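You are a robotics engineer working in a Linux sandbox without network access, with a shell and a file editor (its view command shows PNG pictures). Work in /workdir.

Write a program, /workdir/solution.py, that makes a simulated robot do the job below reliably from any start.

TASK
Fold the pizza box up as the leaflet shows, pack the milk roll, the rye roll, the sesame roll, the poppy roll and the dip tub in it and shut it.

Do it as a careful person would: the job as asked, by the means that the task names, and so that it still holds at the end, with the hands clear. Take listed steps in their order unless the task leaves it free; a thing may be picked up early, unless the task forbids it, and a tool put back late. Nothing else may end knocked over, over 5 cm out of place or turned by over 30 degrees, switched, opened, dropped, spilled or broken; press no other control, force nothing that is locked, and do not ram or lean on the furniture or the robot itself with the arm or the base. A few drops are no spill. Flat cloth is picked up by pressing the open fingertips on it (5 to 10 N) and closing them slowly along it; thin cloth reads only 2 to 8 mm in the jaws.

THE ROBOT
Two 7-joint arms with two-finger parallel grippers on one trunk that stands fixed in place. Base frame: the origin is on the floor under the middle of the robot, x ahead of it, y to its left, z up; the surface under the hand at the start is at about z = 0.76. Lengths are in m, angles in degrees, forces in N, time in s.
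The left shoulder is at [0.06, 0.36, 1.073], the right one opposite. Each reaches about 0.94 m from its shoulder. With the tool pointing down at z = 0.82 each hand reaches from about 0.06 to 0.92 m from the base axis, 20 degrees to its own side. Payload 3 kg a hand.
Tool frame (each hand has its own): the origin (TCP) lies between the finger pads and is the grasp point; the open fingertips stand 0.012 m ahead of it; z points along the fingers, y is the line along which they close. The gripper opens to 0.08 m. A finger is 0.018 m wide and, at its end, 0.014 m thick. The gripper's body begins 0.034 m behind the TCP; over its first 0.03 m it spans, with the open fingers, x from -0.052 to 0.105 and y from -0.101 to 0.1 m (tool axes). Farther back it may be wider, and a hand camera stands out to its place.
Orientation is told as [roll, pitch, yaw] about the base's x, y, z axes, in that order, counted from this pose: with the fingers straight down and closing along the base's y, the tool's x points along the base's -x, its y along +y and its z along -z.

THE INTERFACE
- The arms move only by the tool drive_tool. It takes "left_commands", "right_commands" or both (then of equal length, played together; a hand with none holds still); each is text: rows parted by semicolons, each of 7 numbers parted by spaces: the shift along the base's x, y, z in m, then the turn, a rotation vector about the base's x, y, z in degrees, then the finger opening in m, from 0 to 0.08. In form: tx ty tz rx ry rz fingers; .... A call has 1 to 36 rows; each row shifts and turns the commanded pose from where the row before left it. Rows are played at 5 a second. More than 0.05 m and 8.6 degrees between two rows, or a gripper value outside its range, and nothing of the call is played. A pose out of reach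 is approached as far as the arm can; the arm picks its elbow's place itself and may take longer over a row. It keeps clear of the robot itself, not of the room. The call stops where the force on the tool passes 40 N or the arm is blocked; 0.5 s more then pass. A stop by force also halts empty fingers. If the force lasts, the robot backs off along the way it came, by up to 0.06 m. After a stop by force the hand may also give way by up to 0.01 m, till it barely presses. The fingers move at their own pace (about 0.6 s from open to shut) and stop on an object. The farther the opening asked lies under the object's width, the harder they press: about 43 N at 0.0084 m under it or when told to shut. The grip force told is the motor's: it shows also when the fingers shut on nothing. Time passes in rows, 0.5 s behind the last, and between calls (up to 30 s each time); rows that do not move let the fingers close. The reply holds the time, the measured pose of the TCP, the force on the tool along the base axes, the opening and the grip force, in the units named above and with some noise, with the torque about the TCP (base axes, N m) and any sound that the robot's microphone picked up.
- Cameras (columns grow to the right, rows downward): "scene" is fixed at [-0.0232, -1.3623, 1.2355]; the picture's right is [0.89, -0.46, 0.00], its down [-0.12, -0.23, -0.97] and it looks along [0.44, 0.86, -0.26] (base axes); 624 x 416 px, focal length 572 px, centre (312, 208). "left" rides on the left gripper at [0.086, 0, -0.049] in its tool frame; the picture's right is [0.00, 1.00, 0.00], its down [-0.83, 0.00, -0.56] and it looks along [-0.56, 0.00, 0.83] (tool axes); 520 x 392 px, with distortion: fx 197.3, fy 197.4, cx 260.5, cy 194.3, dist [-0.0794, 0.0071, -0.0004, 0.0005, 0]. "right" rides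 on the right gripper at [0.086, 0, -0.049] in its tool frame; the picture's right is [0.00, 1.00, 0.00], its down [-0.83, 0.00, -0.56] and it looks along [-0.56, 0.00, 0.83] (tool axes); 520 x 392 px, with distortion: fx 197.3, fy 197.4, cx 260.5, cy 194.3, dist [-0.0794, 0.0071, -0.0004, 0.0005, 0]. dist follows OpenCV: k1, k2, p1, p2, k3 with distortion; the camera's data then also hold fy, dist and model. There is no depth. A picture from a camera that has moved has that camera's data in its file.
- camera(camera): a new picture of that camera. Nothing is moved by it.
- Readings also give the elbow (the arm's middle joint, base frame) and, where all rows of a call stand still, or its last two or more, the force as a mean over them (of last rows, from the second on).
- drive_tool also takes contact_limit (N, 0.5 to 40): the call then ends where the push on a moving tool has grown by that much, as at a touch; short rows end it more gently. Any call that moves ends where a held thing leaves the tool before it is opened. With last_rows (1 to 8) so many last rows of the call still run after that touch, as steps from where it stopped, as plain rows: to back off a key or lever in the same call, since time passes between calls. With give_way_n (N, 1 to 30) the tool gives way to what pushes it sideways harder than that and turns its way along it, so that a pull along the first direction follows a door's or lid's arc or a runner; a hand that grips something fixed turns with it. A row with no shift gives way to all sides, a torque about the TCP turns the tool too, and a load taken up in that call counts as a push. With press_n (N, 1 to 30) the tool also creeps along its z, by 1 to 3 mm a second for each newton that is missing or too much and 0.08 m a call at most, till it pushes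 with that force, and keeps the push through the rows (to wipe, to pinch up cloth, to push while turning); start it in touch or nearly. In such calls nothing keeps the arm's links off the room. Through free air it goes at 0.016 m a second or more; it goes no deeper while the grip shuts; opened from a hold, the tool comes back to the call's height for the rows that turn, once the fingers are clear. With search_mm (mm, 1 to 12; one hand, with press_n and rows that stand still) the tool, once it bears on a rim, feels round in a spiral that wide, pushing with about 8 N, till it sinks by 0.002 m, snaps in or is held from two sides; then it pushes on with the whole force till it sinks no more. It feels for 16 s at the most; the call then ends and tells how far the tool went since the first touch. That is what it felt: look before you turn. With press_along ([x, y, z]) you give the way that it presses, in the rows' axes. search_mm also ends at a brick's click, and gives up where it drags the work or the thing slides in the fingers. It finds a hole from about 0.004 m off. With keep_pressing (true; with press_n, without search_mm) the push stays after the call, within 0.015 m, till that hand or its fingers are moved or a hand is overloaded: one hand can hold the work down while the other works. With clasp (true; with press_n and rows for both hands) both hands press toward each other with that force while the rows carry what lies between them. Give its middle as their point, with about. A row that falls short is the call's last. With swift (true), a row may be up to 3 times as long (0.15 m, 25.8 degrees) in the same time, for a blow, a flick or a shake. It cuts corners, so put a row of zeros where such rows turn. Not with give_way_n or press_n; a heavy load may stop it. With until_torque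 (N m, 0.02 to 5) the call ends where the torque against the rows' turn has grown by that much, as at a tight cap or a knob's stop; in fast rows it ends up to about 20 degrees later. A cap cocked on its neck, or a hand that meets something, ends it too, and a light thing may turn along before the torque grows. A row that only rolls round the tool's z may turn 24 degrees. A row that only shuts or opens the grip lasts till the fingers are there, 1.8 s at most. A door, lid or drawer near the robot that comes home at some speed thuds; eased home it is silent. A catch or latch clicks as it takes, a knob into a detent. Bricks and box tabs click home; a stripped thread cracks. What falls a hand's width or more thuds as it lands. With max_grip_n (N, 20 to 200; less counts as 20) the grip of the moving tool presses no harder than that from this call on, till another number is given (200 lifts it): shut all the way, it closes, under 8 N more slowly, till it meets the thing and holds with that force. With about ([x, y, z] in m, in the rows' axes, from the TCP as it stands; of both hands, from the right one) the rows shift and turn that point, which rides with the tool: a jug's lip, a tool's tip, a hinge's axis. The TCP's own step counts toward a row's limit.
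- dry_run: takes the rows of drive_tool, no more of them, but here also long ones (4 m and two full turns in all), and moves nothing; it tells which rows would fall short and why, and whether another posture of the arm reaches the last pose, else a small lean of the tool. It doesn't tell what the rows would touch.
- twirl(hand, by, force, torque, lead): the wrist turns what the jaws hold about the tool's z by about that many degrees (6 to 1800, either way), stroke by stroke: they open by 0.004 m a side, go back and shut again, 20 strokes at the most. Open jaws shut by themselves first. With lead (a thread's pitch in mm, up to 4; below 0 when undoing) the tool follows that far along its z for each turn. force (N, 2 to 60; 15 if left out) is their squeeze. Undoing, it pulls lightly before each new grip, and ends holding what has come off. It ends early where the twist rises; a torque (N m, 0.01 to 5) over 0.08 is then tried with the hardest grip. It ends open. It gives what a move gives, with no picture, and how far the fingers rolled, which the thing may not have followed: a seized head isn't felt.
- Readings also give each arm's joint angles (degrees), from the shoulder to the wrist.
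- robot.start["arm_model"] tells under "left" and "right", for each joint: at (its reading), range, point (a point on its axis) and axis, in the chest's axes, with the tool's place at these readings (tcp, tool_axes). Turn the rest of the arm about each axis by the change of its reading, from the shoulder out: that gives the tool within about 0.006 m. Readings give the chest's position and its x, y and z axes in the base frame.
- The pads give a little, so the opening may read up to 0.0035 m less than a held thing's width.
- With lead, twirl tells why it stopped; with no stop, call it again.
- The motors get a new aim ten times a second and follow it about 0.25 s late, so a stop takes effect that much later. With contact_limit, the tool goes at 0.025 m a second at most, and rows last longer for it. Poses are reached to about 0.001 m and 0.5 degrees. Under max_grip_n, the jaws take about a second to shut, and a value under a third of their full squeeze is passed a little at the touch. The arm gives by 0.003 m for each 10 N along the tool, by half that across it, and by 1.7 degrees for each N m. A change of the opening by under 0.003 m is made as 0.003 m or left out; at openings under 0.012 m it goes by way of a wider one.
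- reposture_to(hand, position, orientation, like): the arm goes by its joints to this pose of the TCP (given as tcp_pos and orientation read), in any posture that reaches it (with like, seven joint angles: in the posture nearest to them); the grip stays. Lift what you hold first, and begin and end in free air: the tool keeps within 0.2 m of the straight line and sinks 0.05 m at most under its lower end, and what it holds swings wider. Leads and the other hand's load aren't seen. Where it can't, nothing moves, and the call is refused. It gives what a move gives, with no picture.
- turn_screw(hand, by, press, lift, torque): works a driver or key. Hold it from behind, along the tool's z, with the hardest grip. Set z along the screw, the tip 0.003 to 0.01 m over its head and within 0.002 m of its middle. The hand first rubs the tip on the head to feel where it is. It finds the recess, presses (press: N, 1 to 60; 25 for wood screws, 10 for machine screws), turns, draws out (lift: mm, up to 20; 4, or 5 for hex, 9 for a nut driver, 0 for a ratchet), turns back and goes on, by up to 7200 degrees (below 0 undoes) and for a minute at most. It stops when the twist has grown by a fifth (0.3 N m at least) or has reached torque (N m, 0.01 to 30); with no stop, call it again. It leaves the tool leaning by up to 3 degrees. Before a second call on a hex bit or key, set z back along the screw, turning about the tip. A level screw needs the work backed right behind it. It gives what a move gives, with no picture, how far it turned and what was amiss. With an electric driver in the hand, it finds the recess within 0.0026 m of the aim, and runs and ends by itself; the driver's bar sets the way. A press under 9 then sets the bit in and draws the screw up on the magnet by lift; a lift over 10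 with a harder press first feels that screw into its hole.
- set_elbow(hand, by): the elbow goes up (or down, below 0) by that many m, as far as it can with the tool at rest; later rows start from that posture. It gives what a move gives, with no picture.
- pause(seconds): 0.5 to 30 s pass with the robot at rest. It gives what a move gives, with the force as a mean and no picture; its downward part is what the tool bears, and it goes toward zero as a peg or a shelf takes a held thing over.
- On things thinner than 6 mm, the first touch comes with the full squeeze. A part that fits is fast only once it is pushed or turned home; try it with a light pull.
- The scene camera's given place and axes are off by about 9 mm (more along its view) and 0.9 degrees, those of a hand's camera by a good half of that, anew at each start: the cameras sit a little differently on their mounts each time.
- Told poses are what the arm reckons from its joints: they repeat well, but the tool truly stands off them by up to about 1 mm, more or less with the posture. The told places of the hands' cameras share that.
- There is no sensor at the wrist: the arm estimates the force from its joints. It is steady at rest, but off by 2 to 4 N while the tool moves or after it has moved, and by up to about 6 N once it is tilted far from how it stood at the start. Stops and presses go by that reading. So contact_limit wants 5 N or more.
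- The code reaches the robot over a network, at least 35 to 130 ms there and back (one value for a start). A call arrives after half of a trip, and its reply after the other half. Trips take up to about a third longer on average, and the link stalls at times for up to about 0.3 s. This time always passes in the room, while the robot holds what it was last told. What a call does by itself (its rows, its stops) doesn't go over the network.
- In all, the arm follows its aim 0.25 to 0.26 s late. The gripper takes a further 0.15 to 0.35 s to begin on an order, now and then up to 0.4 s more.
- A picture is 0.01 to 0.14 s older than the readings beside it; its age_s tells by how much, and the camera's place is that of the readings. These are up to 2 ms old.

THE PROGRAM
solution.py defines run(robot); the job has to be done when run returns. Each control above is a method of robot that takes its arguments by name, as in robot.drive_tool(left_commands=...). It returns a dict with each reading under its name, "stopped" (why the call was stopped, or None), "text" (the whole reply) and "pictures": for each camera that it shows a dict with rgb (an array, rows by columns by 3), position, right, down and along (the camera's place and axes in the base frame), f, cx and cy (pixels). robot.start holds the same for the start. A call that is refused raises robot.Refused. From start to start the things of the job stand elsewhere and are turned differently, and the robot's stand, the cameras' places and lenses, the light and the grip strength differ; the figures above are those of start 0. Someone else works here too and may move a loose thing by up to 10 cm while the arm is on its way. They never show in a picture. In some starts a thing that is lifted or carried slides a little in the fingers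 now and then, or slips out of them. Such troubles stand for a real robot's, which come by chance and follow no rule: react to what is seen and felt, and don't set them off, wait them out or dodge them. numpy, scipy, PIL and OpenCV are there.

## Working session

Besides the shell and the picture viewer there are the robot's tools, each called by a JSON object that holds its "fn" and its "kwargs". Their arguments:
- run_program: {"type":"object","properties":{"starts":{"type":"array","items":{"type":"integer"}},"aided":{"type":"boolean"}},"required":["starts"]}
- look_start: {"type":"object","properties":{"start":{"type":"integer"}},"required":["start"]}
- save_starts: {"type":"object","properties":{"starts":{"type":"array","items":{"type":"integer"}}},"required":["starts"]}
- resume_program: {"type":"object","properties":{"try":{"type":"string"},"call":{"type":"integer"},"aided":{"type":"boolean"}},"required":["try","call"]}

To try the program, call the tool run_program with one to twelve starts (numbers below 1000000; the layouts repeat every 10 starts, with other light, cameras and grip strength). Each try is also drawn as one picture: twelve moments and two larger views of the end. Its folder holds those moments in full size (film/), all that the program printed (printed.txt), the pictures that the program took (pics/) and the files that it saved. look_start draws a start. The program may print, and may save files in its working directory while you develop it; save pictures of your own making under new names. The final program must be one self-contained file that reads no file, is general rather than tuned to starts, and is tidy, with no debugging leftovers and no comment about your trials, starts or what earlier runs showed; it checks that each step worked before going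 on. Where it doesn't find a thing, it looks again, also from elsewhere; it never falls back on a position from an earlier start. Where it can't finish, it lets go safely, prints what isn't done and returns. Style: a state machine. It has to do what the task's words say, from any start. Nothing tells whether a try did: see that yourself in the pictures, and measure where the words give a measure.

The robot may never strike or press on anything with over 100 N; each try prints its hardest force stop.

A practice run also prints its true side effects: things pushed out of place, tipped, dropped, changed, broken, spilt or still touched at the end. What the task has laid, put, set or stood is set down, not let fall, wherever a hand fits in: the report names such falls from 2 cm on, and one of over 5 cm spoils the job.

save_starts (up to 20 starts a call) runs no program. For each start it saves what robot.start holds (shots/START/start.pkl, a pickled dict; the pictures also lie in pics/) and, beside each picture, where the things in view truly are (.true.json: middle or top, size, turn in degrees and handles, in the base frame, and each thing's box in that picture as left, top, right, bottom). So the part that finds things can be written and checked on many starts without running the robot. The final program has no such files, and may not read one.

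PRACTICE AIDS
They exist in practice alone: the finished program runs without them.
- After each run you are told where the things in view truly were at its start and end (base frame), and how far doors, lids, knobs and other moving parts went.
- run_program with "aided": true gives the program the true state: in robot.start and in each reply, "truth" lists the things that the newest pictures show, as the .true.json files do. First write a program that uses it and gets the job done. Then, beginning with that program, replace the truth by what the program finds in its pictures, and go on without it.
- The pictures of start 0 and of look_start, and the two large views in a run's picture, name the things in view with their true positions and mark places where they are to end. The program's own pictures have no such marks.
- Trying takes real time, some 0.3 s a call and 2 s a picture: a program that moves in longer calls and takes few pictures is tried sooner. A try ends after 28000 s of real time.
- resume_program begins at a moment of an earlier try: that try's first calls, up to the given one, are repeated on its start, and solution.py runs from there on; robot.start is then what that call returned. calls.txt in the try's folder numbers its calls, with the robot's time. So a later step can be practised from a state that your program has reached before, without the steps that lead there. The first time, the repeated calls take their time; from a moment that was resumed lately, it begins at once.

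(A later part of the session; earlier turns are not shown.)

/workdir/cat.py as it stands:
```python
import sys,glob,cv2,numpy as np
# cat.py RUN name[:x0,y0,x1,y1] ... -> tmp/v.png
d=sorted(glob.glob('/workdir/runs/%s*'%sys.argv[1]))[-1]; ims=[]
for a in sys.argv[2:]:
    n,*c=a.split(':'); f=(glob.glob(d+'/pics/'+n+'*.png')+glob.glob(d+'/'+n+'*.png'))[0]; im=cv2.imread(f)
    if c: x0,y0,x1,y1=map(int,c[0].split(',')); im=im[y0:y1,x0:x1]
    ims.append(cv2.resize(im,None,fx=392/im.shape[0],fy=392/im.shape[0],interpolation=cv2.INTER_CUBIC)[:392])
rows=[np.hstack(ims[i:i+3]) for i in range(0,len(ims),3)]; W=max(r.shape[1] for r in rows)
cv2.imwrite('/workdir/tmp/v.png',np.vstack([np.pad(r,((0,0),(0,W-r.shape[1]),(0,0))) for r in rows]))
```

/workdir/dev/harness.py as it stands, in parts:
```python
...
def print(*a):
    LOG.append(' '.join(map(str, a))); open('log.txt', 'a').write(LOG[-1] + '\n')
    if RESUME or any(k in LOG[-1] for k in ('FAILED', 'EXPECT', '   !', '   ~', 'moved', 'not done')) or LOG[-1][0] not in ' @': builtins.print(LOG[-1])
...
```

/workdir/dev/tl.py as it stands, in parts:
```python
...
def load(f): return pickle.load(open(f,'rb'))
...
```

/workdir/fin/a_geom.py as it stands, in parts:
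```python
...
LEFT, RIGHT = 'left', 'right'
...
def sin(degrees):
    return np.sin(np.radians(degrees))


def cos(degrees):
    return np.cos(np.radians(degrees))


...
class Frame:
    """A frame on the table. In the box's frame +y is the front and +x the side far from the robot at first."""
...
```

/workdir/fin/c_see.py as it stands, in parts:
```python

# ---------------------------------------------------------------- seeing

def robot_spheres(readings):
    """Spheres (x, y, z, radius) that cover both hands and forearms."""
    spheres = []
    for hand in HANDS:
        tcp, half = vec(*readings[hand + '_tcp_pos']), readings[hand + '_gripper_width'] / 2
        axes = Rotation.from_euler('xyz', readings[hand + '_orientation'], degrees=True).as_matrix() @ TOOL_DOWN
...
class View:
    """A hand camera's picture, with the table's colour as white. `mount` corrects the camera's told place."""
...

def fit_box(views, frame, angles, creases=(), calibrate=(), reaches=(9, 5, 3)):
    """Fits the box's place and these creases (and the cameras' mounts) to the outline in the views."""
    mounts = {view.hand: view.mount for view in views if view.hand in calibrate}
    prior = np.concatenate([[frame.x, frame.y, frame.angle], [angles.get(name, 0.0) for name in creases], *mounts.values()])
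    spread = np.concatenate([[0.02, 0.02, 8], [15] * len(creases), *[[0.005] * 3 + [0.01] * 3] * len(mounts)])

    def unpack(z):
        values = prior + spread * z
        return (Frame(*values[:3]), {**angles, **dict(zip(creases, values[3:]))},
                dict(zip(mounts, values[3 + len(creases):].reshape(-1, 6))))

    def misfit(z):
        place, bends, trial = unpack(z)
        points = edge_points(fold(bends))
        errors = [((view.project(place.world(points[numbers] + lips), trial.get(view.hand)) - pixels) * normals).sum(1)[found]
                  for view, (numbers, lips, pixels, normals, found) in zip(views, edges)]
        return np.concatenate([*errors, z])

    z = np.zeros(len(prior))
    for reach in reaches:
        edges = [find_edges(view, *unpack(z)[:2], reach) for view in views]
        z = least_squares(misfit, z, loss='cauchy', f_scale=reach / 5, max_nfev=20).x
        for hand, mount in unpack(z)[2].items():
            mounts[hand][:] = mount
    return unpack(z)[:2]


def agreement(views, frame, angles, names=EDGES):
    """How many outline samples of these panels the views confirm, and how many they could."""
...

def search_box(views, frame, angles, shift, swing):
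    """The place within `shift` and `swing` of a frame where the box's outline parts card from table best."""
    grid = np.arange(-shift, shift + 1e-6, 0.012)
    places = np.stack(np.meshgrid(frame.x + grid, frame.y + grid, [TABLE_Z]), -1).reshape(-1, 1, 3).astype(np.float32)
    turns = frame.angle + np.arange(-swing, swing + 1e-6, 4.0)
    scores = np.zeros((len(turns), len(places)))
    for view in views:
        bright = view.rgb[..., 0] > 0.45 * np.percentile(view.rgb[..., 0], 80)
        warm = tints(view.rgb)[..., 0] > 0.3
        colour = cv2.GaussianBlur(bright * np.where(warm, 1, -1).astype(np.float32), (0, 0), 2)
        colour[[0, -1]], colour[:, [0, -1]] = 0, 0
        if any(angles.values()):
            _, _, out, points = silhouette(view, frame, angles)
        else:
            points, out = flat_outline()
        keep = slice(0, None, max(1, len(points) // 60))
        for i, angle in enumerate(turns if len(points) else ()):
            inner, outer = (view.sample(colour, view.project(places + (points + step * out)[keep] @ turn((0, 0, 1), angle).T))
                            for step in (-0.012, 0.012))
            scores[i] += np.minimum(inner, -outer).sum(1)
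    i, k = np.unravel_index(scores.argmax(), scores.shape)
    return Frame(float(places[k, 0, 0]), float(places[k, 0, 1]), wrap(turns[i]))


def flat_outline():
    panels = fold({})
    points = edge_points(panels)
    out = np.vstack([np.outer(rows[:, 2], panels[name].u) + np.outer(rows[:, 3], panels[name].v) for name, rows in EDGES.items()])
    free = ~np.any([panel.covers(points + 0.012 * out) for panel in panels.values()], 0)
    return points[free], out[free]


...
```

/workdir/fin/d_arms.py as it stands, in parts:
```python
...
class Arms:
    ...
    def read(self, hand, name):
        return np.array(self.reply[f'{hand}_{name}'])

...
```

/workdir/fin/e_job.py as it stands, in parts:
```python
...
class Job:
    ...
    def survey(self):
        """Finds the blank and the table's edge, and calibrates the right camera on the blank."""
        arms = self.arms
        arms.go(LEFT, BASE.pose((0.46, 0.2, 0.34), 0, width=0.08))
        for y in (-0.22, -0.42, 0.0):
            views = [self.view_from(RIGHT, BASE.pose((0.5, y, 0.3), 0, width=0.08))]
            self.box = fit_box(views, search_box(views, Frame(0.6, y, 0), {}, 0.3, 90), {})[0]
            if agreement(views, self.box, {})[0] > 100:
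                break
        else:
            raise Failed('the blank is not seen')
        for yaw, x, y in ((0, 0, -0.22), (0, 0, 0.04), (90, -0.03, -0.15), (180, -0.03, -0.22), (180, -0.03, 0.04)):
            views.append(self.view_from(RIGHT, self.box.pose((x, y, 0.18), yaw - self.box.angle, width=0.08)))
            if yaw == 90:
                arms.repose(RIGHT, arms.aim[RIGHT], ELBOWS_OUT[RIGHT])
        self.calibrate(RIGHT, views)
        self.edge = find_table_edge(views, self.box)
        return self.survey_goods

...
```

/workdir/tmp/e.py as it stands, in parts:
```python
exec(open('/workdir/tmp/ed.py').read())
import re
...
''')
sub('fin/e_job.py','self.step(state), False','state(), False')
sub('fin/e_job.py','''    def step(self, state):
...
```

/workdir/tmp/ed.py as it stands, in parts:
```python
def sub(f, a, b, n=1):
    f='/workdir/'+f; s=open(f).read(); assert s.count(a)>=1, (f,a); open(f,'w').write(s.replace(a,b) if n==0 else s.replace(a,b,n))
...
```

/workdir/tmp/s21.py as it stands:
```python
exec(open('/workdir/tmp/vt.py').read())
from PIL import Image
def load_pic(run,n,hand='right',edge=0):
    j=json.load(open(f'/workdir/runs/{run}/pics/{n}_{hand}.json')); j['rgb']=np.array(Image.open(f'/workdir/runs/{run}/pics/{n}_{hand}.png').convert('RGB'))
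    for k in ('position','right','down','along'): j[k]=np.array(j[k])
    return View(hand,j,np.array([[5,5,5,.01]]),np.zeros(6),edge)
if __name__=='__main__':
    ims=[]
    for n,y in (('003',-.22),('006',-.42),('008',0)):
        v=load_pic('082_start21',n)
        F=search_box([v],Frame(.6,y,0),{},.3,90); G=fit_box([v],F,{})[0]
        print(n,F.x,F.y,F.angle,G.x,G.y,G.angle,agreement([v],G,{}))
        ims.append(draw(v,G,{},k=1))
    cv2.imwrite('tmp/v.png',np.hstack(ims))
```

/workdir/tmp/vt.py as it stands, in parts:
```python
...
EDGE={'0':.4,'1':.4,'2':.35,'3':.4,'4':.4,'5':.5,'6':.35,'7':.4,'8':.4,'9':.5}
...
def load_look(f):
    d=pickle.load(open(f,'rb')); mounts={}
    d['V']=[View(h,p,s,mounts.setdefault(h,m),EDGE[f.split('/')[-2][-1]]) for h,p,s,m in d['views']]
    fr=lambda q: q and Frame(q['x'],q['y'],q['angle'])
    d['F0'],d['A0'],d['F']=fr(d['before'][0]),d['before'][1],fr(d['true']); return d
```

```bash
cd /workdir; cat > tmp/s22.py <<'E'
exec(open('/workdir/tmp/s21.py').read().split("if __name__")[0])
V=[load_pic('082_start21',n) for n in ('003','006','008')]
m=np.zeros(6)
for v in V: v.mount=m
F=search_box(V[:1],Frame(.6,-.22,0),{},.3,90)
for r in ((9,5,3),(16,9,5,3)):
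    m[:]=0
    G=fit_box(V,F,{},calibrate=['right'],reaches=r)[0]; print(G.x,G.y,G.angle,m.round(4),[agreement([v],G,{}) for v in V])
    for v in V:
        m[:]=0
        G=fit_box([v],F,{},calibrate=['right'],reaches=r)[0]; print('  ',G.x,G.y,G.angle,m.round(4),agreement([v],G,{}))
E
python tmp/s22.py; grep -h -i mount runs/08*/log.txt | head; python - <<'E'
import pickle,glob,numpy as np
np.set_printoptions(suppress=True,linewidth=200)
for r in sorted(glob.glob('/workdir/runs/082*')+glob.glob('/workdir/runs/075*')):
    f=sorted(glob.glob(r+'/look*.pkl'))
    if f:
        d=pickle.load(open(f[-1],'rb'))
        print(r[-12:],[(h,(m*1000).round(1)) for h,p,s,m in d['views']])
E
```

```text
0.6287178101688646 -0.149365092241087 -14.473570667416478 [ 0.0005 -0.     -0.0213 -0.0208  0.0053 -0.007 ] [(np.int64(252), np.int64(255)), (np.int64(250), np.int64(253)), (np.int64(250), np.int64(254))]
   0.627332096471965 -0.15399467432727196 -14.85653383361461 [ 0.0004  0.     -0.0223 -0.018  -0.0037 -0.0029] (np.int64(252), np.int64(255))
   0.6265406888698914 -0.15214663539260312 -14.840879841369041 [ 0.0004  0.0001 -0.0255 -0.0146 -0.0025 -0.0025] (np.int64(249), np.int64(252))
   0.6286513359876779 -0.15360004659755883 -14.923651752585107 [ 0.0004  0.     -0.019  -0.0217 -0.0029 -0.0022] (np.int64(251), np.int64(254))
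0.6286004518520607 -0.1493810173210366 -14.475274891688734 [ 0.0005 -0.     -0.0214 -0.0206  0.0053 -0.007 ] [(np.int64(252), np.int64(255)), (np.int64(250), np.int64(253)), (np.int64(250), np.int64(254))]
   0.6274283201525386 -0.15411620081318653 -14.85601500382039 [ 0.0004  0.     -0.0222 -0.0182 -0.004  -0.0031] (np.int64(252), np.int64(255))
   0.6264597526955343 -0.152257711140387 -14.846227834364074 [ 0.0004  0.0001 -0.0256 -0.0145 -0.0025 -0.0025] (np.int64(249), np.int64(252))
   0.6286048036668684 -0.15362953081235492 -14.921898588994623 [ 0.0004  0.     -0.019  -0.0217 -0.0029 -0.0022] (np.int64(251), np.int64(254))
/075_start10 [('left', array([ 4. , -0.9,  0.4, -3.9, -5.4, -0.7])), ('right', array([ 3.3,  2.4, -6.8, -6.9,  8.7, -9. ]))]
/075_start12 [('left', array([-2.8,  0.9,  2.6, -1.8,  3. ,  1.7])), ('right', array([-0.2,  2.2, -4. , -4.6,  1. ,  7.8]))]
/075_start14 [('left', array([-2.7,  1.2,  3.3, -7.3, 12.8, -6. ])), ('right', array([ 0.7,  6.2, -7.3,  4.5,  6.7, -1. ]))]
/075_start16 [('left', array([ 4.3, -4. ,  6.5, -5.3,  7.7, -8.9])), ('right', array([ 5.6, -5. , -8. ,  3.4, -0.1,  0.6]))]
/075_start19 [('left', array([ 2. , -2.3,  0.7, -7.2,  8.6, -1.6])), ('right', array([ 2.8, -1.3,  2.6,  4.3, -1.1, -5.5]))]
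s/075_start3 [('left', array([  2.1,  -4.7,  -4.1, -11.9,  -6. ,   1.3])), ('right', array([ 2.7,  4.4, -4.7,  3.9,  7.2,  5.8]))]
s/075_start7 [('left', array([  0.3,  -1.8,   0.6,   1.1, -11.5,   9.6])), ('right', array([  0.4,  -0.6, -12.9,  -1.6,   4.9,  -0.6]))]
s/075_start8 [('left', array([ 1. , -0.6,  0.7, -1.6,  0.6, -3.3])), ('right', array([ 2.1,  1.2, -1.1, -8.1,  3.2,  8. ]))]
/082_start20 [('left', array([-3.5,  0.6, -5.5, -0.3, -4.5, -5.7])), ('right', array([ -4.1,   3.4,   2.6,  -8.4,   3.8, -11.8]))]
/082_start22 [('left', array([  0.8,  -3.4,  10.5,  -3.6,   2.6, -10.6])), ('right', array([ 0.3,  7.6, -4.5,  5.9,  1.9, -0.9]))]
/082_start23 [('left', array([ 5. ,  4.1, -1. , -4. ,  0.8,  7.2])), ('right', array([-1.3,  5.2,  7.6, -1.8,  2.2, -7.2]))]
/082_start24 [('left', array([-3.3, -1.1, -8.2, -8.5, -5.8,  1.6])), ('right', array([  1.2,  -0.7, -11.8,  -1.1,   4. ,   3.9]))]
/082_start25 [('left', array([ 2.9,  3.4, -7.6, -2. , -0.9,  2.9])), ('right', array([-1.2,  3.3, -4.6,  5. , -7.2,  1.3]))]
/082_start26 [('left', array([ -3.7,   1.7,   8.6,  -7.2, -10.8,  -3.3])), ('right', array([-1.5,  0.2, -5.6,  3.7, -5.7,  4.1]))]
/082_start27 [('left', array([  2.2,  -0.9, -13.9,  -6.9,  -1.7, -13.3])), ('right', array([-3.1, -2.1, -0.4, -0.1, -2.6,  4.1]))]
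/082_start28 [('left', array([-4.7, -3.8, -9.7, -6.4,  7.1,  2.9])), ('right', array([ 2.6,  3.9,  5.7,  2.7, -5. ,  5.8]))]
/082_start29 [('left', array([ 1.2,  1.6, -3.1, -2.7,  3.8,  2.5])), ('right', array([ 1. ,  1. , -2.1,  2.4, -3.4, -5.8]))]
```

```bash
cd /workdir; python - <<'E'
import json
for i in (1,21,1031):
    t=json.load(open(f'shots/{i}/pics/000_scene.true.json'))['things']
    print(i,[(x['name'],{k:v for k,v in x.items() if k not in('name','box')}) for x in t if 'box' in x['name']][:1])
E
ls runs/082_start20/pics | grep png | head -30 | tr '\n' ' '; head -20 runs/082_start20/log.txt; cat runs/082_start28/log.txt | head -40
```

```text
1 [('pizza box', {'centre': [0.627, -0.153, 0.761], 'size': [0.183, 0.193, 0.003], 'yaw': 165.0, 'tilt': 0, 'foot_top_z': [0.76, 0.763]})]
21 [('pizza box', {'centre': [0.627, -0.153, 0.761], 'size': [0.183, 0.193, 0.003], 'yaw': 165.0, 'tilt': 0, 'foot_top_z': [0.76, 0.763]})]
1031 [('pizza box', {'centre': [0.627, -0.153, 0.761], 'size': [0.183, 0.193, 0.003], 'yaw': 165.0, 'tilt': 0, 'foot_top_z': [0.76, 0.763]})]
000_left.png 000_right.png 000_scene.png 003_right.png 006_right.png 008_right.png 011_right.png 015_right.png 017_right.png 019_left.png 028_right.png 032_right.png 034_left.png 037_left.png 039_left.png 061_left.png 062_right.png 088_left.png 089_right.png 114_right.png 126_left.png 127_right.png 153_right.png 165_left.png 166_right.png 184_left.png 194_left.png 195_right.png 209_left.png 232_left.png @0 survey
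   look 14 (0.604 -0.254 1.9) err 1.0 -0.5 0.0 1051/1064 | 
@14 survey_goods
   see 16 None False 5
@17 place_blank
   look 23 (0.447 -0.260 1.1) err 0.3 -1.3 0.0 135/137 | 
@23 place_blank
@23 start_far_side
   look 26 (0.447 -0.260 1.1) err 0.5 -0.6 0.1 76/76 | 
   look 32 (0.447 -0.260 1.1) err -0.6 -0.1 0.4 400/406 | 
   look 49 (0.475 -0.261 -1.1) err -0.2 0.1 0.0 182/193 | sf 23/? bw 1/2
@49 near_side
   look 71 (0.477 -0.260 -2.0) err -0.0 0.0 0.2 185/195 | sn 88/? sf 22/? bw 0/0
@71 far_side
   look 92 (0.477 -0.262 -2.8) err 2.0 -0.8 -0.0 87/87 | sn 88/89 sf 92/91
@92 back_ears
   look 103 (0.531 -0.230 -0.2) err 0.8 -0.1 -0.2 344/370 | sn 89/? sf 91/?
   look 125 (0.533 -0.233 -0.2) err 1.0 -0.4 -0.1 142/142 | sn 84/85 sf 86/86 efB 83/86 enB 86/86
@125 front_ears
   look 136 (0.449 -0.231 -0.2) err 1.4 -0.1 -0.1 205/228 | sn 84/? sf 91/?
@0 survey
   look 14 (0.614 -0.148 4.8) err 0.4 0.5 -0.1 1027/1044 | 
@14 survey_goods
   see 16 None False 5
@17 place_blank
   look 23 (0.449 -0.158 1.2) err 0.7 -0.0 0.1 135/139 | 
@23 place_blank
@23 start_far_side
   look 26 (0.449 -0.158 1.3) err 1.0 0.6 -0.1 81/81 | 
   look 32 (0.449 -0.158 1.1) err -0.4 0.6 0.4 407/412 | 
   look 50 (0.473 -0.157 -1.1) err 0.5 0.9 0.2 189/198 | sf 23/? bw 0/2
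@50 near_side
   look 72 (0.476 -0.156 -1.9) err -0.2 0.7 0.3 190/199 | sn 88/? sf 22/? bw -0/0
@72 far_side
   look 91 (0.475 -0.158 -2.3) err 2.4 0.3 -0.3 104/107 | sn 88/89 sf 91/89
@91 back_ears
   look 102 (0.530 -0.150 0.0) err 0.9 0.7 -0.1 347/374 | sn 90/? sf 91/?
   look 124 (0.560 -0.138 11.1) err 1.9 0.1 -0.0 156/191 | sn 88/90 sf 86/85 efB 47/? enB 2/4
back_ears: ('ear', 1, -1) stands at 47 degrees
   look 133 (0.559 -0.138 11.2) err 1.5 -0.0 0.1 339/368 | sn 90/? sf 86/? efB 92/87 enB -1/4
@133 back_ears
   look 143 (0.561 -0.150 -0.2) err 0.7 0.8 -0.0 391/407 | sn 90/? sf 90/? efB 86/87 enB 2/4
   look 160 (0.563 -0.152 0.2) err 0.8 0.2 0.1 168/184 | sn 85/86 sf 89/89 efB 86/87 enB 83/86
@160 front_ears
   look 171 (0.449 -0.148 0.0) err 0.8 0.7 -0.3 222/232 | sn 85/? sf 91/?
   look 185 (0.450 -0.147 0.0) err 0.3 0.7 -0.0 70/74 | sn 85/? sf 86/? efF 86/86 enF 80/86
@185 square_sides
   look 195 (0.449 -0.148 0.0) err 0.8 0.9 -0.1 200/204 | sn 90/? sf 90/?
@195 front_wall
   look 208 (0.452 -0.146 -1.0) err 0.5 2.5 0.2 85/87 | fw 41/?
@208 inner_wall
@213 lock_tabs
   look 232 (0.451 -0.146 -0.9) err 0.5 1.0 -0.0 210/212 | 
@232 back_wall
   look 240 (0.640 -0.151 -89.9) err -0.3 0.2 0.5 160/163 | 
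@247 flap
@254 wings
@267 square_wings
   - 272 square_wings stopped in row 8 (right hand): the held thing left the tool; the commanded pose is now the
@274 turn_back
```

```bash
cd /workdir; ls runs/082_start28 | head -50 | tr '\n' ' '; ls runs/082_start28/film; cat runs/082_start28/printed.txt | head; sed -n 100,135p runs/082_start28/calls.txt; ls runs/082_start28/pics | grep png | tr '\n' ' '; cat dev/harness.py
```

```text
calls.txt film film.png goods016.pkl goods293.pkl goods296.pkl goods321.pkl goods326.pkl goods329.pkl goods332.pkl goods342.pkl goods347.pkl goods350.pkl goods353.pkl goods378.pkl goods383.pkl goods386.pkl goods389.pkl goods422.pkl goods427.pkl goods430.pkl goods433.pkl goods443.pkl goods448.pkl goods468.pkl log.txt look014.pkl look023.pkl look026.pkl look032.pkl look050.pkl look072.pkl look091.pkl look102.pkl look124.pkl look133.pkl look143.pkl look160.pkl look171.pkl look185.pkl look195.pkl look208.pkl look232.pkl look240.pkl look279.pkl look290.pkl look453.pkl look477.pkl pics printed.txt 00_0s.png
01_41s.png
02_65s.png
03_106s.png
04_153s.png
05_223s.png
06_275s.png
07_384s.png
08_534s.png
09_696s.png
10_772s.png
11_869s.png
back_ears: ('ear', 1, -1) stands at 47 degrees
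100 176.4 s reposture_to
101 176.4 s camera
102 176.5 s camera
103 181.3 s drive_tool
104 183.5 s drive_tool
105 184.5 s drive_tool
106 185.3 s drive_tool
107 186.0 s drive_tool
108 187.9 s drive_tool
109 190.1 s drive_tool
110 191.1 s drive_tool
111 191.8 s drive_tool
112 192.6 s drive_tool
113 193.9 s drive_tool
114 198.5 s drive_tool
115 204.9 s drive_tool
116 207.1 s drive_tool
117 209.2 s drive_tool
118 216.2 s drive_tool
119 222.6 s drive_tool
120 224.7 s drive_tool
121 227.1 s drive_tool
122 230.6 s drive_tool
123 231.5 s reposture_to
124 231.5 s camera
125 234.4 s drive_tool
126 235.1 s drive_tool
127 236.7 s drive_tool
128 237.7 s drive_tool
129 240.8 s drive_tool
130 241.7 s reposture_to
131 243.0 s reposture_to
132 243.1 s camera
133 243.2 s camera
134 247.7 s drive_tool
135 250.1 s drive_tool
000_left.png 000_right.png 000_scene.png 003_right.png 006_right.png 008_right.png 011_right.png 015_right.png 017_right.png 019_left.png 028_right.png 032_right.png 034_left.png 037_left.png 039_left.png 062_left.png 063_right.png 089_left.png 090_right.png 113_right.png 125_left.png 126_right.png 152_right.png 161_left.png 162_right.png 173_left.png 174_right.png 193_right.png 204_left.png 205_right.png 221_left.png 231_left.png 232_right.png 247_left.png 271_left.png 272_right.png 281_left.png 323_left.png 324_right.png 335_left.png 336_right.png 339_left.png 342_left.png 368_left.png 373_left.png 376_left.png 380_left.png 390_left.png 395_left.png 398_left.png 401_left.png 427_left.png 432_left.png 436_left.png 439_left.png 473_left.png 478_left.png 481_left.png 484_left.png 494_left.png 499_left.png 504_left.png 505_right.png 520_left.png 529_left.png 530_right.png 

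# ================================================================ development harness
import pickle, base64, time, traceback
TRUE_NAMES = {'right side': ('side', NEAR), 'left side': ('side', FAR), 'right lid wing': ('wing', NEAR), 'left lid wing': ('wing', FAR), 'lid flap': 'flap',
              'right front ear': ('ear', NEAR, FRONT), 'right back ear': ('ear', NEAR, BACK), 'left front ear': ('ear', FAR, FRONT), 'left back ear': ('ear', FAR, BACK)}
PIV = {'right side': (-.0915, 0), 'left side': (.0915, 0), 'front wall': (0, .0965), 'back wall': (0, -.0965)}
def short(k):
    return ''.join(w[0] for w in k.split()) if isinstance(k, str) and ' ' in k else k if isinstance(k, str) else k[0][0] + 'nf'[k[1] > 0] + ('BF'[k[2] > 0] if len(k) > 2 else '')
def true_box(T):
    T = {k.replace('pizza box ', ''): t for k, t in T.items()}
    bends = {TRUE_NAMES.get(k, k): t['now'] for k, t in T.items() if 'now' in t}
    t = T.get('pizza box')
    if not t: return None, bends
    th = wrap(t['yaw'] - 180)
    A = np.array([(0, 0)] + [PIV[k] for k in PIV if k in T], float); B = np.array([t['centre'][:2]] + [T[k]['pivot'][:2] for k in PIV if k in T]); a, c = A - A.mean(0), B - B.mean(0)
    if len(A) > 2: th = 0.4 * th + 0.6 * np.degrees(np.arctan2((a[:, 0] * c[:, 1] - a[:, 1] * c[:, 0]).sum(), (a * c).sum()))
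    return Frame(*(B.mean(0) - turn((0, 0, 1), th)[:2, :2] @ A.mean(0)), th), bends
class Spy:
    def __init__(s, robot): s.r, s.T, s.n, s.start, s.Refused = robot, {}, CALL0, robot.start, robot.Refused; s.felt = []; s.hand = LEFT
    def __getattr__(s, name):
        def call(**kw):
            try: r = getattr(s.r, name)(**kw); s.n += 1
            except s.Refused as e: print('   ! refused', s.n, s.job.state, name, kw.get('hand'), str(e)[:100], [s.job.arms.reply[h + '_joint angles'] for h in HANDS]); raise
            if name == 'camera': s.T.update({t['name']: t for t in r.get('truth', [])})
            else: s.T = {}
            if name == 'pause': s.felt.append('%.1f/%.1f' % (r[s.hand + '_gripper_width'] * 1000, r[s.hand + '_finger_force']))
            if r.get('stopped'): print('   -' if 'left the tool' in r['stopped'] and s.job.state in ('grasp', 'exp', 'inner_wall', 'square_wings') else '   !', s.n, s.job.state, r['stopped'][:90])
            for l in r['text'].split('\n'):
                if 'out of reach' in l: print('   !', s.n, l[:200])
                if l.startswith('heard') and 'click' not in l: print('   ~', s.n, l[:80])
            return r
        return call
_squeeze = Arms.squeeze
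def squeeze(self, hand):
    self.robot.felt = []; self.robot.hand = hand; r = _squeeze(self, hand)
    print('   feel %.1f %.1f/%.1f' % (self.aim[hand].width * 1000, self.read(hand, 'gripper_width') * 1000, self.read(hand, 'finger_force')), *self.robot.felt, '= %.2f' % r); return r
Arms.squeeze = squeeze
class Dev(Job):
    def view(self, hand):
        v = Job.view(self, hand)
        if SAVE and hand == LEFT and self.state in ('survey_goods', 'find_good', 'grasp', 'stow', 'tuck_flap'):
            pickle.dump({'view': (v.hand, v.picture, v.spheres, v.mount.copy()), 'true': {k: t for k, t in self.robot.T.items() if k in GOODS}, 'box': self.box and vars(self.box), 'edge': self.edge, 'state': self.state, 'good': self.good, 'packed': list(self.packed), 'hand': (self.arms.aim[LEFT].p, self.arms.aim[LEFT].yaw)}, open('goods%03d.pkl' % self.robot.n, 'wb'))
        return v
    def calibrate(self, hand, views): self.logged(lambda: Job.calibrate(self, hand, views), views, [], True)
    def locate(self, views): self.logged(lambda: Job.locate(self, views), views, self.creases)
    def logged(self, call, views, creases, calibrate=False):
        before = (self.box, dict(self.bends)); error = None
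        try: call()
        except Failed as e: error = e
        F, bends = true_box(self.robot.T); ag = '%d/%d' % agreement(views, self.box, self.bends)
        if SAVE: pickle.dump({'views': [(v.hand, v.picture, v.spheres, v.mount.copy()) for v in views], 'before': (vars(before[0]), before[1]), 'creases': list(creases), 'true': F and vars(F), 'bends': bends, 'state': self.state}, open('look%03d.pkl' % self.robot.n, 'wb'))
        if F:
            e = F.local(self.box.origin) * 1000
            print('   look %d (%.3f %.3f %.1f) err %.1f %.1f %.1f %s |' % (self.robot.n, F.x, F.y, F.angle, e[0], e[1], self.box.angle - F.angle, ag), ' '.join('%s %.0f/%s' % (short(k), self.bends.get(k, 0), '%.0f' % bends[k] if k in bends else '?') for k in creases))
            if CHEAT == 1 and not calibrate: self.box = F; self.bends.update(bends); error = None
        else: print('   look %d (%.3f %.3f %.1f) %s |' % (self.robot.n, self.box.x, self.box.y, self.box.angle, ag), ' '.join('%s %.0f' % (short(k), self.bends.get(k, 0)) for k in creases))
        if error: raise error
    def sight(self, pose, reach):
        old = dict(self.goods); R = Job.sight(self, pose, reach); found = self.goods[self.good] if R else None
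        if self.state == 'stow':
            if R: print('   ! stayed behind', self.robot.n, self.good)
            return R
        t = self.robot.T.get(self.good); true = t and Good(*t['centre'][:2], t['yaw'], round(t['foot_top_z'][0] - TABLE_Z, 4))
        if true and self.good in old and self.state == 'grasp' and np.linalg.norm(true.origin - old[self.good].origin) > 0.02: print('   moved', self.good, np.round((true.origin - old[self.good].origin)[:2] * 1000), true.floor, 'hand z', round(self.arms.aim[LEFT].p[2] - 0.772, 3))
        if true: print('   see', self.robot.n, self.good, found and '%s yaw %.0f floor %.3f/%.3f' % (np.round((found.origin - true.origin)[:2] * 1000), wrap(4 * (found.angle - true.angle)) / 4, found.floor, true.floor), 'lies %s tilt %.0f' % (np.round((self.box.local(true.origin)[:2] - SPOTS[self.good][:2]) * 1000), t['tilt']) if abs(self.box.local(true.origin)[1]) < .09 else '')
        else: print('   see', self.robot.n, self.good, bool(found), len(self.goods))
        return R
    def peek(self, tag, cameras=('scene', LEFT)):
        if not VERBOSE: return
        if self.state == 'stow':
            self.view(LEFT); t = self.robot.T.get(self.good); a = self.arms.aim[LEFT]
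            return print('   peek', self.robot.n, tag, t and np.round(a.axes.T @ (t['centre'] - a.p) * 1000), t and t['tilt'], self.arms.read(LEFT, 'gripper_width'), self.arms.read(LEFT, 'finger_force'))
        for c in cameras: self.robot.camera(camera=c)
        F, b = true_box(self.robot.T); print('   peek', self.robot.n, tag, F and np.round(self.box.local(F.origin)[:2] * 1000), F and round(F.angle - self.box.angle, 1), ' '.join('%s %.0f' % (short(k), b[k]) for k in (['back wall', 'lid', 'flap'] + WINGS if self.locked else self.creases) if k in b), np.round(self.arms.read(LEFT, 'contact_force')), np.round(self.arms.read(RIGHT, 'contact_force')))
    def step(self, state):
        self.state = state.__name__
        pickle.dump({'state': self.state, 'job': {k: v for k, v in vars(self).items() if k not in ('robot', 'arms', 'box', 'goods')}, 'goods': {k: (g.x, g.y, g.angle, g.floor) for k, g in self.goods.items()}, 'grips': self.arms.grips, 'box': self.box and (self.box.x, self.box.y, self.box.angle),
                     'aim': {h: (p.p, p.lean, p.yaw, p.width) for h, p in self.arms.aim.items()}, 'holds': self.arms.holds, 'reply': {k: v for k, v in self.arms.reply.items() if k not in ('pictures', 'truth')}}, open('state%03d.pkl' % self.robot.n, 'wb'))
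        print('@%d %s' % (self.robot.n, self.state))
        if self.state == STOP: return None
        try: return state(self)
        except Failed as e:
            if RETRY: raise
            print('   FAILED', e); return None
STATES = 'survey survey_goods place_blank start_far_side near_side far_side back_ears front_ears square_sides front_wall inner_wall lock_tabs back_wall flap wings square_wings turn_back find_good grasp stow raise_lid tuck_flap press_lid'.split()
def _wrap(name):
    def state(self): return self.step(getattr(Job, name))
    state.__name__ = name; setattr(Dev, name, state)
for _name in STATES: _wrap(_name)
import builtins
LOG = []
def print(*a):
    LOG.append(' '.join(map(str, a))); open('log.txt', 'a').write(LOG[-1] + '\n')
    if RESUME or any(k in LOG[-1] for k in ('FAILED', 'EXPECT', '   !', '   ~', 'moved', 'not done')) or LOG[-1][0] not in ' @': builtins.print(LOG[-1])
def run(robot):
    spy = Spy(robot)
    if RESUME:
        S = pickle.loads(base64.b64decode(RESUME)); spy.start = S['reply']; job = Dev(spy); vars(job).update(S['job']); job.box = S['box'] and Frame(*S['box'])
        job.arms.aim = {h: Pose(*p) for h, p in S['aim'].items()}; job.arms.holds = S['holds']; job.arms.grips = S.get('grips', set()); job.goods = {k: Good(*g) for k, g in S.get('goods', {}).items()}; state = getattr(job, S['state'])
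    else: job = Dev(spy); state = job.survey
    spy.job = job
    if TRACE:
        play = job.arms.play
        def traced(hands, path):
            done = 0
            if len(path) < 12: return play(hands, path)
            for i in range(0, len(path), TRACE):
                done += play(hands, path[i:i + TRACE])
                if job.arms.reply['stopped']: break
                job.peek('%s %d/%d w %.4f %.4f' % (''.join(h[0] for h in hands), done, len(path), *[job.arms.read(h, 'gripper_width') for h in HANDS]), ('scene', hands[0]))
            return done
        job.arms.play = traced
    if 'exp' in globals(): job.state = 'exp'; return exp(job)
    job.work(state)
```

```bash
cd /workdir; python cat.py 082_start28 125_left 126_right 152_right 161_left 162_right film/05
```

```text
(no output)
```

View /workdir/tmp/v.png

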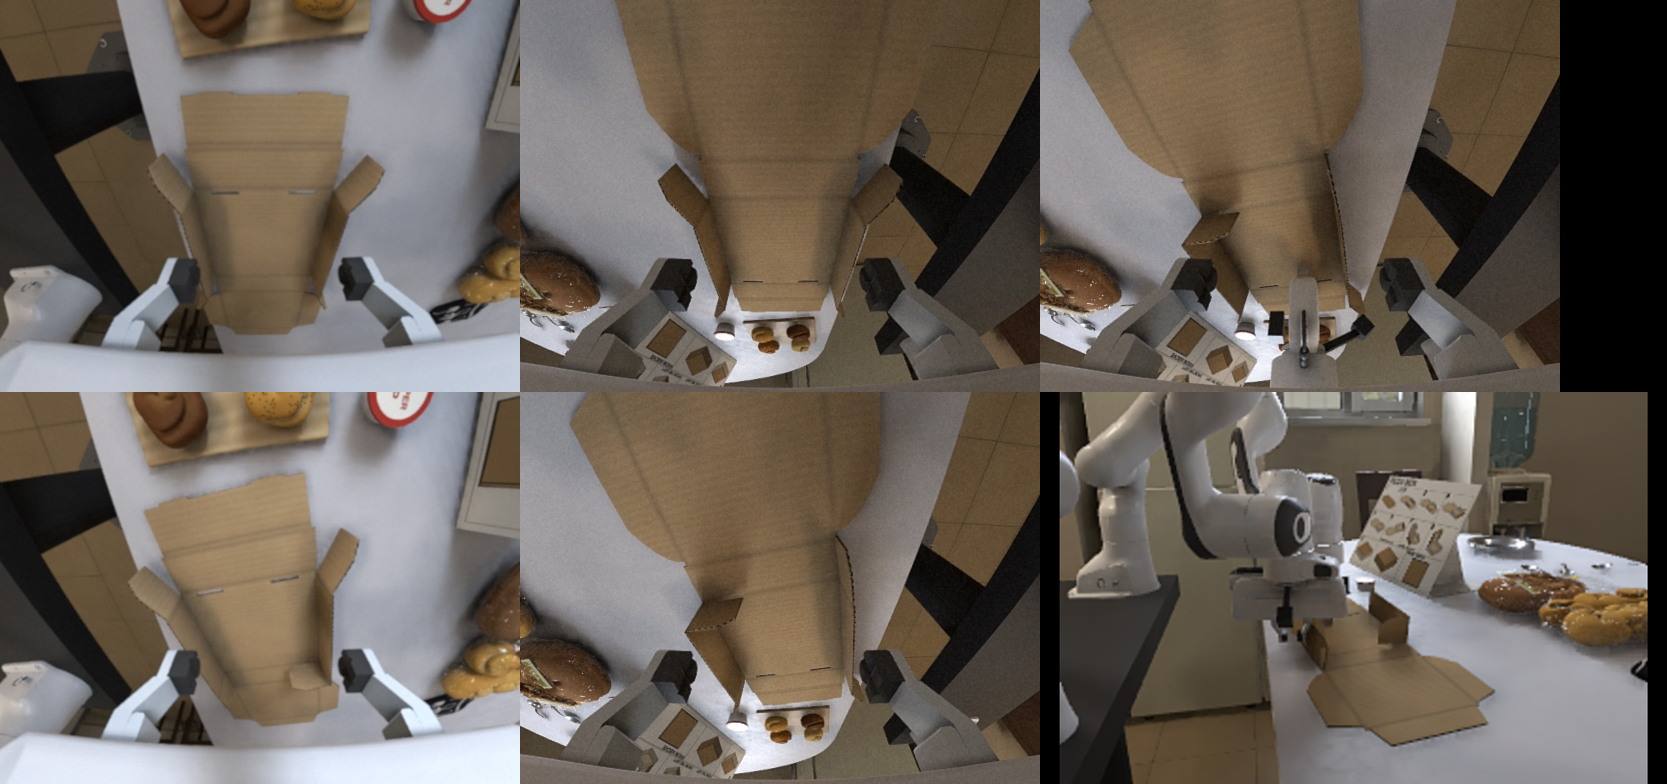

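```bash
cd /workdir; cat > tmp/e1.py <<'E'
exec(open('/workdir/tmp/ed.py').read())
sub('fin/c_see.py',"def fit_box(views, frame, angles, creases=(), calibrate=(), reaches=(9, 5, 3)):","def fit_box(views, frame, angles, creases=(), calibrate=()):")
sub('fin/c_see.py',"*[[0.005] * 3 + [0.01] * 3] * len(mounts)])","*[MOUNT_SPREAD] * len(mounts)])")
sub('fin/c_see.py',"    for reach in reaches:\n","    for reach in (16, 9, 5, 3) if calibrate else (9, 5, 3):\n")
sub('fin/c_see.py',"# ---------------------------------------------------------------- seeing\n\n","# ---------------------------------------------------------------- seeing\n\n# How far a hand's camera tends to sit off its told place (m) and axes (rad).\nMOUNT_SPREAD = (0.005, 0.005, 0.009, 0.01, 0.01, 0.01)\n\n\n")
sub('fin/e_job.py',"""            self.box = fit_box(views, search_box(views, Frame(0.6, y, 0), {}, 0.3, 90), {})[0]
            if agreement(views, self.box, {})[0] > 100:
                break
""","""            self.mounts[RIGHT][:] = 0
            self.box = fit_box(views, search_box(views, Frame(0.6, y, 0), {}, 0.3, 90), {}, calibrate=[RIGHT])[0]
            if agreement(views, self.box, {})[0] > 130:
                break
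""")
E
cat tmp/ed.py; python tmp/e1.py; cat > tmp/s23.py <<'E'
exec(open('/workdir/tmp/s21.py').read().split("if __name__")[0])
import multiprocessing as mp
np.set_printoptions(suppress=True,linewidth=200)
def shift(v,e):
    # told place made wrong by e more
    p=dict(v.picture); told=v.told
    p['position']=p['position']-e[:3]@told
    t=Rotation.from_rotvec(e[3:]).as_matrix()@told
    p['right'],p['down'],p['along']=t
    return p
def job(a):
    r,seed=a; rng=np.random.default_rng(seed); out=[]
    looks=sorted(glob.glob(r+'/look*.pkl'))
    D=[pickle.load(open(f,'rb')) for f in looks[:6]]
    dr=D[0]; dl=[d for d in D if len(d['views'])==4][0]
    for d,hand in ((dr,RIGHT),(dl,LEFT)):
        m0=[m for h,p,s,m in d['views'] if h==hand][0]
        want=rng.normal(size=6)*(.007,.007,0,.014,.014,.014); want[2]=rng.choice((-.028,.028))
        e=want-m0; mounts={RIGHT:[m for h,p,s,m in d['views'] if h==RIGHT][0].copy(),LEFT:np.zeros(6)}; mounts[hand][:]=0
        V=[]
        for h,p,s,m in d['views']:
            edge=EDGE[r[-1]] if hand==LEFT else 0
            v=View(h,p,s,mounts[h],edge)
            if h==hand: v=View(h,shift(v,e),s,mounts[h],edge)
            V.append(v)
        T=Frame(d['true']['x'],d['true']['y'],d['true']['angle']); a1=None
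        if hand==RIGHT:
            F=fit_box(V[:1],search_box(V[:1],Frame(.6,-.22,0),{},.3,90),{},calibrate=[RIGHT])[0]; a1=agreement(V[:1],F,{})
        else: F=T
        F=fit_box(V,F,{},calibrate=[hand])[0]
        out.append('%s %s %s %s err %s %.1f m %s'%(r[-2:],hand,a1 and '%d/%d'%a1,'%d/%d'%agreement(V,F,{}),((F.origin-T.origin)[:2]*1000).round(1),F.angle-T.angle,((mounts[hand]-want)*1000).round(1)))
    return out
R=[r for r in sorted(glob.glob('/workdir/runs/082*')) if not r.endswith('21')]
with mp.Pool(8) as P:
    for o in P.map(job,[(r,s*100+i) for s in range(2) for i,r in enumerate(R)]): print('\n'.join(o))
E
nproc; OMP_NUM_THREADS=1 python tmp/s23.py
```

```text
def sub(f, a, b, n=1):
    f='/workdir/'+f; s=open(f).read(); assert s.count(a)>=1, (f,a); open(f,'w').write(s.replace(a,b) if n==0 else s.replace(a,b,n))
def cut(f, start, end, new):
    f='/workdir/'+f; s=open(f).read(); i=s.index(start); k=s.index(end,i+1) if end else len(s); open(f,'w').write(s[:i]+new+s[k:])
2
20 right 254/254 1050/1064 err [ 1.  -0.5] 0.0 m [-0.3 -0.3  0.   0.  -0.  -0.1]
20 left None 400/406 err [-0.6 -0.1] 0.4 m [ 0.   0.1 -0.   0.  -0.1  0.1]
22 right 62/146 297/882 err [-82.9  31.3] -89.2 m [ 0.6 -1.4  3.1 -0.2 -2.1 -1.2]
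22 left None 405/410 err [-1.  -0.6] 0.7 m [ 0.1 -0.2  0.  -0.2  0.   0. ]
23 right 251/253 1027/1041 err [0.7 1. ] 0.1 m [ 0.7  0.9  0.1 -0.2 -0.1 -0. ]
23 left None 382/387 err [-0.3 -0.4] -0.2 m [ 0.1  0.4  0.1 -0.2  0.1  0.1]
24 right 227/239 1120/1162 err [-0.6 -0.3] -0.2 m [-0.4  0.1  0.2 -0.1  0.   0. ]
24 left None 400/406 err [-1.6 -0.9] 0.2 m [-0.   0.2 -0.1 -0.3 -0.2  0.1]
25 right 44/132 159/412 err [-384.     6.6] -2.5 m [ -5.3  -3.  -53.7 -12.3 -17.8  10.2]
25 left None 386/391 err [-1.1  0.2] -0.2 m [ 0.7 -0.2 -0.2 -0.1 -0.3  0.1]
26 right 214/225 976/1092 err [-0.7  0.6] 0.1 m [ 0.6 -0.   0.1  0.1 -0.1 -0. ]
26 left None 406/411 err [-0.4  0.1] -0.2 m [ 0.2  0.3  0.  -0.2 -0.  -0. ]
27 right 254/254 1088/1099 err [1.2 0.6] 0.2 m [ 0.3  0.1 -0.2 -0.1  0.1  0. ]
27 left None 388/394 err [-0.4  0.3] 0.4 m [-0.3 -0.4  0.1 -0.3 -0.2  0.2]
28 right 252/255 1026/1043 err [0.4 0.5] -0.1 m [ 0.1  0.4 -0.   0.  -0.1  0.1]
28 left None 408/414 err [-0.5  0.6] 0.4 m [-0.1  0.3 -0.  -0.3  0.3  0.2]
29 right 0/99 227/647 err [-355.8 -214.8] -19.5 m [  41.   -47.3  -33.3 -129.4  -75.8   85.2]
29 left None 388/394 err [-1.5 -0.4] -0.1 m [ 0.1  0.4  0.1 -0.3  0.  -0. ]
20 right 254/254 1050/1064 err [ 1.  -0.5] 0.0 m [ 0.4  0.2 -0.1 -0.  -0.  -0.1]
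20 left None 401/407 err [-0.6 -0.1] 0.4 m [-0.2 -0.9  0.2 -0.1  0.2 -0.1]
22 right 226/226 1076/1087 err [1.3 0.6] 0.2 m [-0.1 -0.1 -0.1  0.   0.   0. ]
22 left None 405/410 err [-1.  -0.6] 0.7 m [ 0.4  0.1 -0.1 -0.1 -0.1 -0. ]
23 right 17/86 44/505 err [-266.3  312.7] -68.9 m [ -1.3  -1.8   2.    2.1  10.5 -12.7]
23 left None 382/387 err [-0.3 -0.4] -0.2 m [-0.8 -1.  -0.3 -0.3  0.   0.1]
24 right 241/253 1121/1162 err [-0.6 -0.3] -0.2 m [-0.5 -0.7  0.  -0.1 -0.  -0. ]
24 left None 400/406 err [-1.6 -0.9] 0.2 m [ 0.2 -0.4  0.1 -0.1 -0.   0.1]
25 right 51/103 279/740 err [-372.  -111.2] -4.3 m [  35.4  -60.3   -5.3 -157.4  -36.6   31.4]
25 left None 386/391 err [-1.1  0.2] -0.2 m [-0.1 -0.5 -0.1 -0.1 -0.2  0. ]
26 right 214/225 976/1092 err [-0.7  0.6] 0.1 m [-0.   0.1 -0.   0.   0.   0. ]
26 left None 406/411 err [-0.4  0.1] -0.2 m [-0.9 -0.5  0.4  0.1  0.  -0.2]
27 right 254/254 1088/1099 err [1.2 0.6] 0.2 m [ 0.5 -0.1 -0.1 -0.1 -0.   0.1]
27 left None 388/394 err [-0.4  0.3] 0.5 m [ 0.2 -0.5 -0.  -0.  -0.4  0.1]
28 right 224/227 1026/1043 err [0.4 0.5] -0.1 m [ 0.5  0.7 -0.2  0.  -0.1 -0. ]
28 left None 408/414 err [-0.5  0.6] 0.4 m [-0.5  0.7 -0.2 -0.3  0.3  0.3]
29 right 0/120 175/359 err [-356.  -253.1] -16.9 m [  1.4   0.5 -57.1  -6.4 -48.3  51.3]
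29 left None 388/394 err [-1.5 -0.4] -0.1 m [-0.1 -0.1 -0.  -0.1 -0.1  0. ]
```

```bash
cd /workdir; cat > tmp/s24.py <<'E'
exec(open('/workdir/tmp/s21.py').read().split("if __name__")[0])
import multiprocessing as mp, inspect
src=open('/workdir/fin/c_see.py').read(); src=src[src.index('def search_box'):src.index('def flat_outline')]
exec(src.replace('def search_box(views, frame, angles, shift, swing)','def sb(views, frame, angles, shift, swing, lo, band)').replace('np.minimum(inner, -outer).sum(1)','np.maximum(np.minimum(inner, -outer),lo).sum(1)').replace('(-0.012, 0.012)','(-band, band)'))
def job(a):
    r,dz=a
    d=pickle.load(open(sorted(glob.glob(r+'/look*.pkl'))[0],'rb')); h,p,s,m=d['views'][0]
    m=m.copy(); m[2]-=dz; v=View(h,p,s,m,0); T=Frame(d['true']['x'],d['true']['y'],d['true']['angle']); o=[]
    for lo,band in ((-1,.012),(0,.012),(-1,.018),(0,.018)):
        t=time.time(); F=sb([v],Frame(.6,-.22,0),{},.3,90,lo,band); o.append('%4.0f %3.0f'%(np.linalg.norm(F.origin-T.origin)*1000,abs(F.angle-T.angle)))
    return '%s %3.0f | '%(r[-2:],dz*1000)+' | '.join(o)+' %.1f'%(time.time()-t)
R=[r for r in sorted(glob.glob('/workdir/runs/082*')) if not r.endswith('21')]
with mp.Pool(2) as P: print('\n'.join(P.map(job,[(r,dz) for dz in (-.03,0,.03) for r in R])))
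E
OMP_NUM_THREADS=1 python tmp/s24.py
```

```text
20 -30 |   16   0 |   16   0 |    8   0 |    8   0 1.1
22 -30 |   19   1 |   27   1 |   15   1 |   19   1 1.1
23 -30 |   20   1 |   16   1 |    9   1 |    6   1 1.1
24 -30 |   92  94 |    8   2 |    4   2 |   30   2 1.1
25 -30 |  393   2 |   10   2 |    9   2 |   28   2 1.0
26 -30 |    9   0 |   15   0 |    9   0 |    9   0 1.0
27 -30 |   15   1 |   16   1 |    3   1 |   15   1 1.1
28 -30 |  350  35 |   15   1 |   13   1 |   13   1 1.1
29 -30 |  402  13 |   13   1 |  402  13 |   21   3 1.1
20   0 |    4   0 |    4   0 |    4   0 |    4   0 1.1
22   0 |    3   1 |    3   1 |    3   1 |    3   1 1.0
23   0 |    6   1 |    6   1 |    6   1 |    6   1 1.0
24   0 |    4   2 |    4   2 |    4   2 |    4   2 1.1
25   0 |    4   2 |    4   2 |    4   2 |    4   2 1.0
26   0 |    3   0 |    3   0 |    3   0 |    3   0 1.1
27   0 |    3   1 |    3   1 |    3   1 |    3   1 1.1
28   0 |    2   1 |    2   1 |    2   1 |    2   1 1.0
29   0 |    4   1 |    4   1 |    4   1 |    4   1 1.0
20  30 |   26   0 |   26   0 |    4   0 |   26   0 1.0
22  30 |   24   1 |   24   1 |    9   1 |   12   1 1.1
23  30 |   11   1 |   11   1 |   28   1 |   28   1 1.1
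24  30 |   12   2 |   12   2 |   20   2 |   32   2 1.1
25  30 |  387   2 |   23   2 |   10   2 |    4   2 1.1
26  30 |   15   0 |   15   0 |   15   0 |   15   0 1.2
27  30 |   18   1 |   18   1 |    9   1 |    9   1 1.1
28  30 |   12   1 |   27   1 |   12   1 |   12   1 0.9
29  30 |   15   1 |   15   1 |   13   1 |   13   1 1.0
```

```bash
cd /workdir; cat > tmp/s25.py <<'E'
exec(open('/workdir/tmp/s24.py').read().split("def job")[0])
def job(f):
    d=load_look(f); T=d['F']
    if not T: return None
    rng=np.random.default_rng(int(f[-7:-4])); a=rng.uniform(0,360); P=Frame(T.x+.08*cos(a),T.y+.08*sin(a),T.angle+rng.uniform(-15,15)); o=[]
    for lo in (-1,0):
        F=sb(d['V'],P,d['A0'],.12,24,lo,.012); o.append((np.linalg.norm(F.origin-T.origin)*1000,abs(F.angle-T.angle)))
    return f[-14:],d['state'],o
Fs=[f for r in ('20','23','26','27') for f in sorted(glob.glob('/workdir/runs/082_start%s/look*.pkl'%r))[1:]]
with mp.Pool(2) as P: R=[r for r in P.map(job,Fs) if r]
for k in (0,1): print(k,sum(r[2][k][0]>16 for r in R),len(R))
for r in R:
    if max(r[2][0][0],r[2][1][0])>16: print(r[0],r[1],np.round(r[2]).tolist())
E
OMP_NUM_THREADS=1 python tmp/s25.py
python - <<'E'
exec(open('/workdir/tmp/ed.py').read())
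sub('fin/c_see.py',"scores[i] += np.minimum(inner, -outer).sum(1)","scores[i] += np.minimum(inner, -outer).clip(0).sum(1)")
E
OMP_NUM_THREADS=1 python tmp/s23.py | grep right
```

```text
0 2 76
1 4 76
20/look092.pkl far_side [[34.0, 9.0], [34.0, 9.0]]
20/look408.pkl raise_lid [[19.0, 3.0], [19.0, 3.0]]
23/look174.pkl front_wall [[11.0, 2.0], [18.0, 2.0]]
23/look404.pkl raise_lid [[4.0, 1.0], [18.0, 1.0]]
20 right 254/254 1050/1064 err [ 1.  -0.5] 0.0 m [-0.3 -0.3  0.   0.  -0.  -0.1]
22 right 255/255 1076/1087 err [1.3 0.6] 0.2 m [-0.4 -0.7 -0.2 -0.   0.1 -0.1]
23 right 251/253 1027/1041 err [0.7 1. ] 0.1 m [ 0.7  0.9  0.1 -0.2 -0.1 -0. ]
24 right 225/237 1121/1162 err [-0.6 -0.3] -0.2 m [-0.4  0.1  0.3 -0.1 -0.   0. ]
25 right 225/227 1023/1041 err [-1.   0.8] 0.1 m [-0.4 -0.1 -0.1  0.  -0.   0.1]
26 right 214/224 976/1092 err [-0.7  0.6] 0.1 m [ 0.6 -0.   0.1  0.1 -0.1  0. ]
27 right 254/254 1088/1099 err [1.2 0.6] 0.2 m [ 0.3  0.1 -0.2 -0.1  0.1  0. ]
28 right 252/255 1026/1043 err [0.4 0.5] -0.1 m [ 0.1  0.4 -0.   0.  -0.1  0.1]
29 right 220/224 1086/1103 err [-0.9 -0.1] 0.2 m [-0.7  0.2 -0.3  0.1 -0.1  0. ]
20 right 254/254 1050/1064 err [ 1.  -0.5] 0.0 m [ 0.4  0.2 -0.1 -0.  -0.  -0.1]
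22 right 226/226 1076/1087 err [1.3 0.6] 0.2 m [-0.1 -0.1 -0.1  0.   0.   0. ]
23 right 251/253 1027/1041 err [0.7 1. ] 0.1 m [-0.  -0.3 -0.1 -0.1 -0.  -0. ]
24 right 241/253 1121/1162 err [-0.6 -0.3] -0.2 m [-0.5 -0.7  0.  -0.1 -0.  -0. ]
25 right 225/227 1023/1041 err [-1.   0.8] 0.1 m [-0.2 -0.1 -0.1 -0.   0.   0.1]
26 right 214/225 976/1092 err [-0.7  0.6] 0.1 m [-0.   0.1 -0.   0.   0.   0. ]
27 right 254/254 1088/1099 err [1.2 0.6] 0.2 m [ 0.5 -0.1 -0.1 -0.1 -0.   0.1]
28 right 224/227 1026/1043 err [0.4 0.5] -0.1 m [ 0.5  0.7 -0.2  0.  -0.1 -0. ]
29 right 225/230 1085/1102 err [-1.  -0.1] 0.2 m [-0.4 -0.1 -0.3 -0.  -0.   0. ]
```

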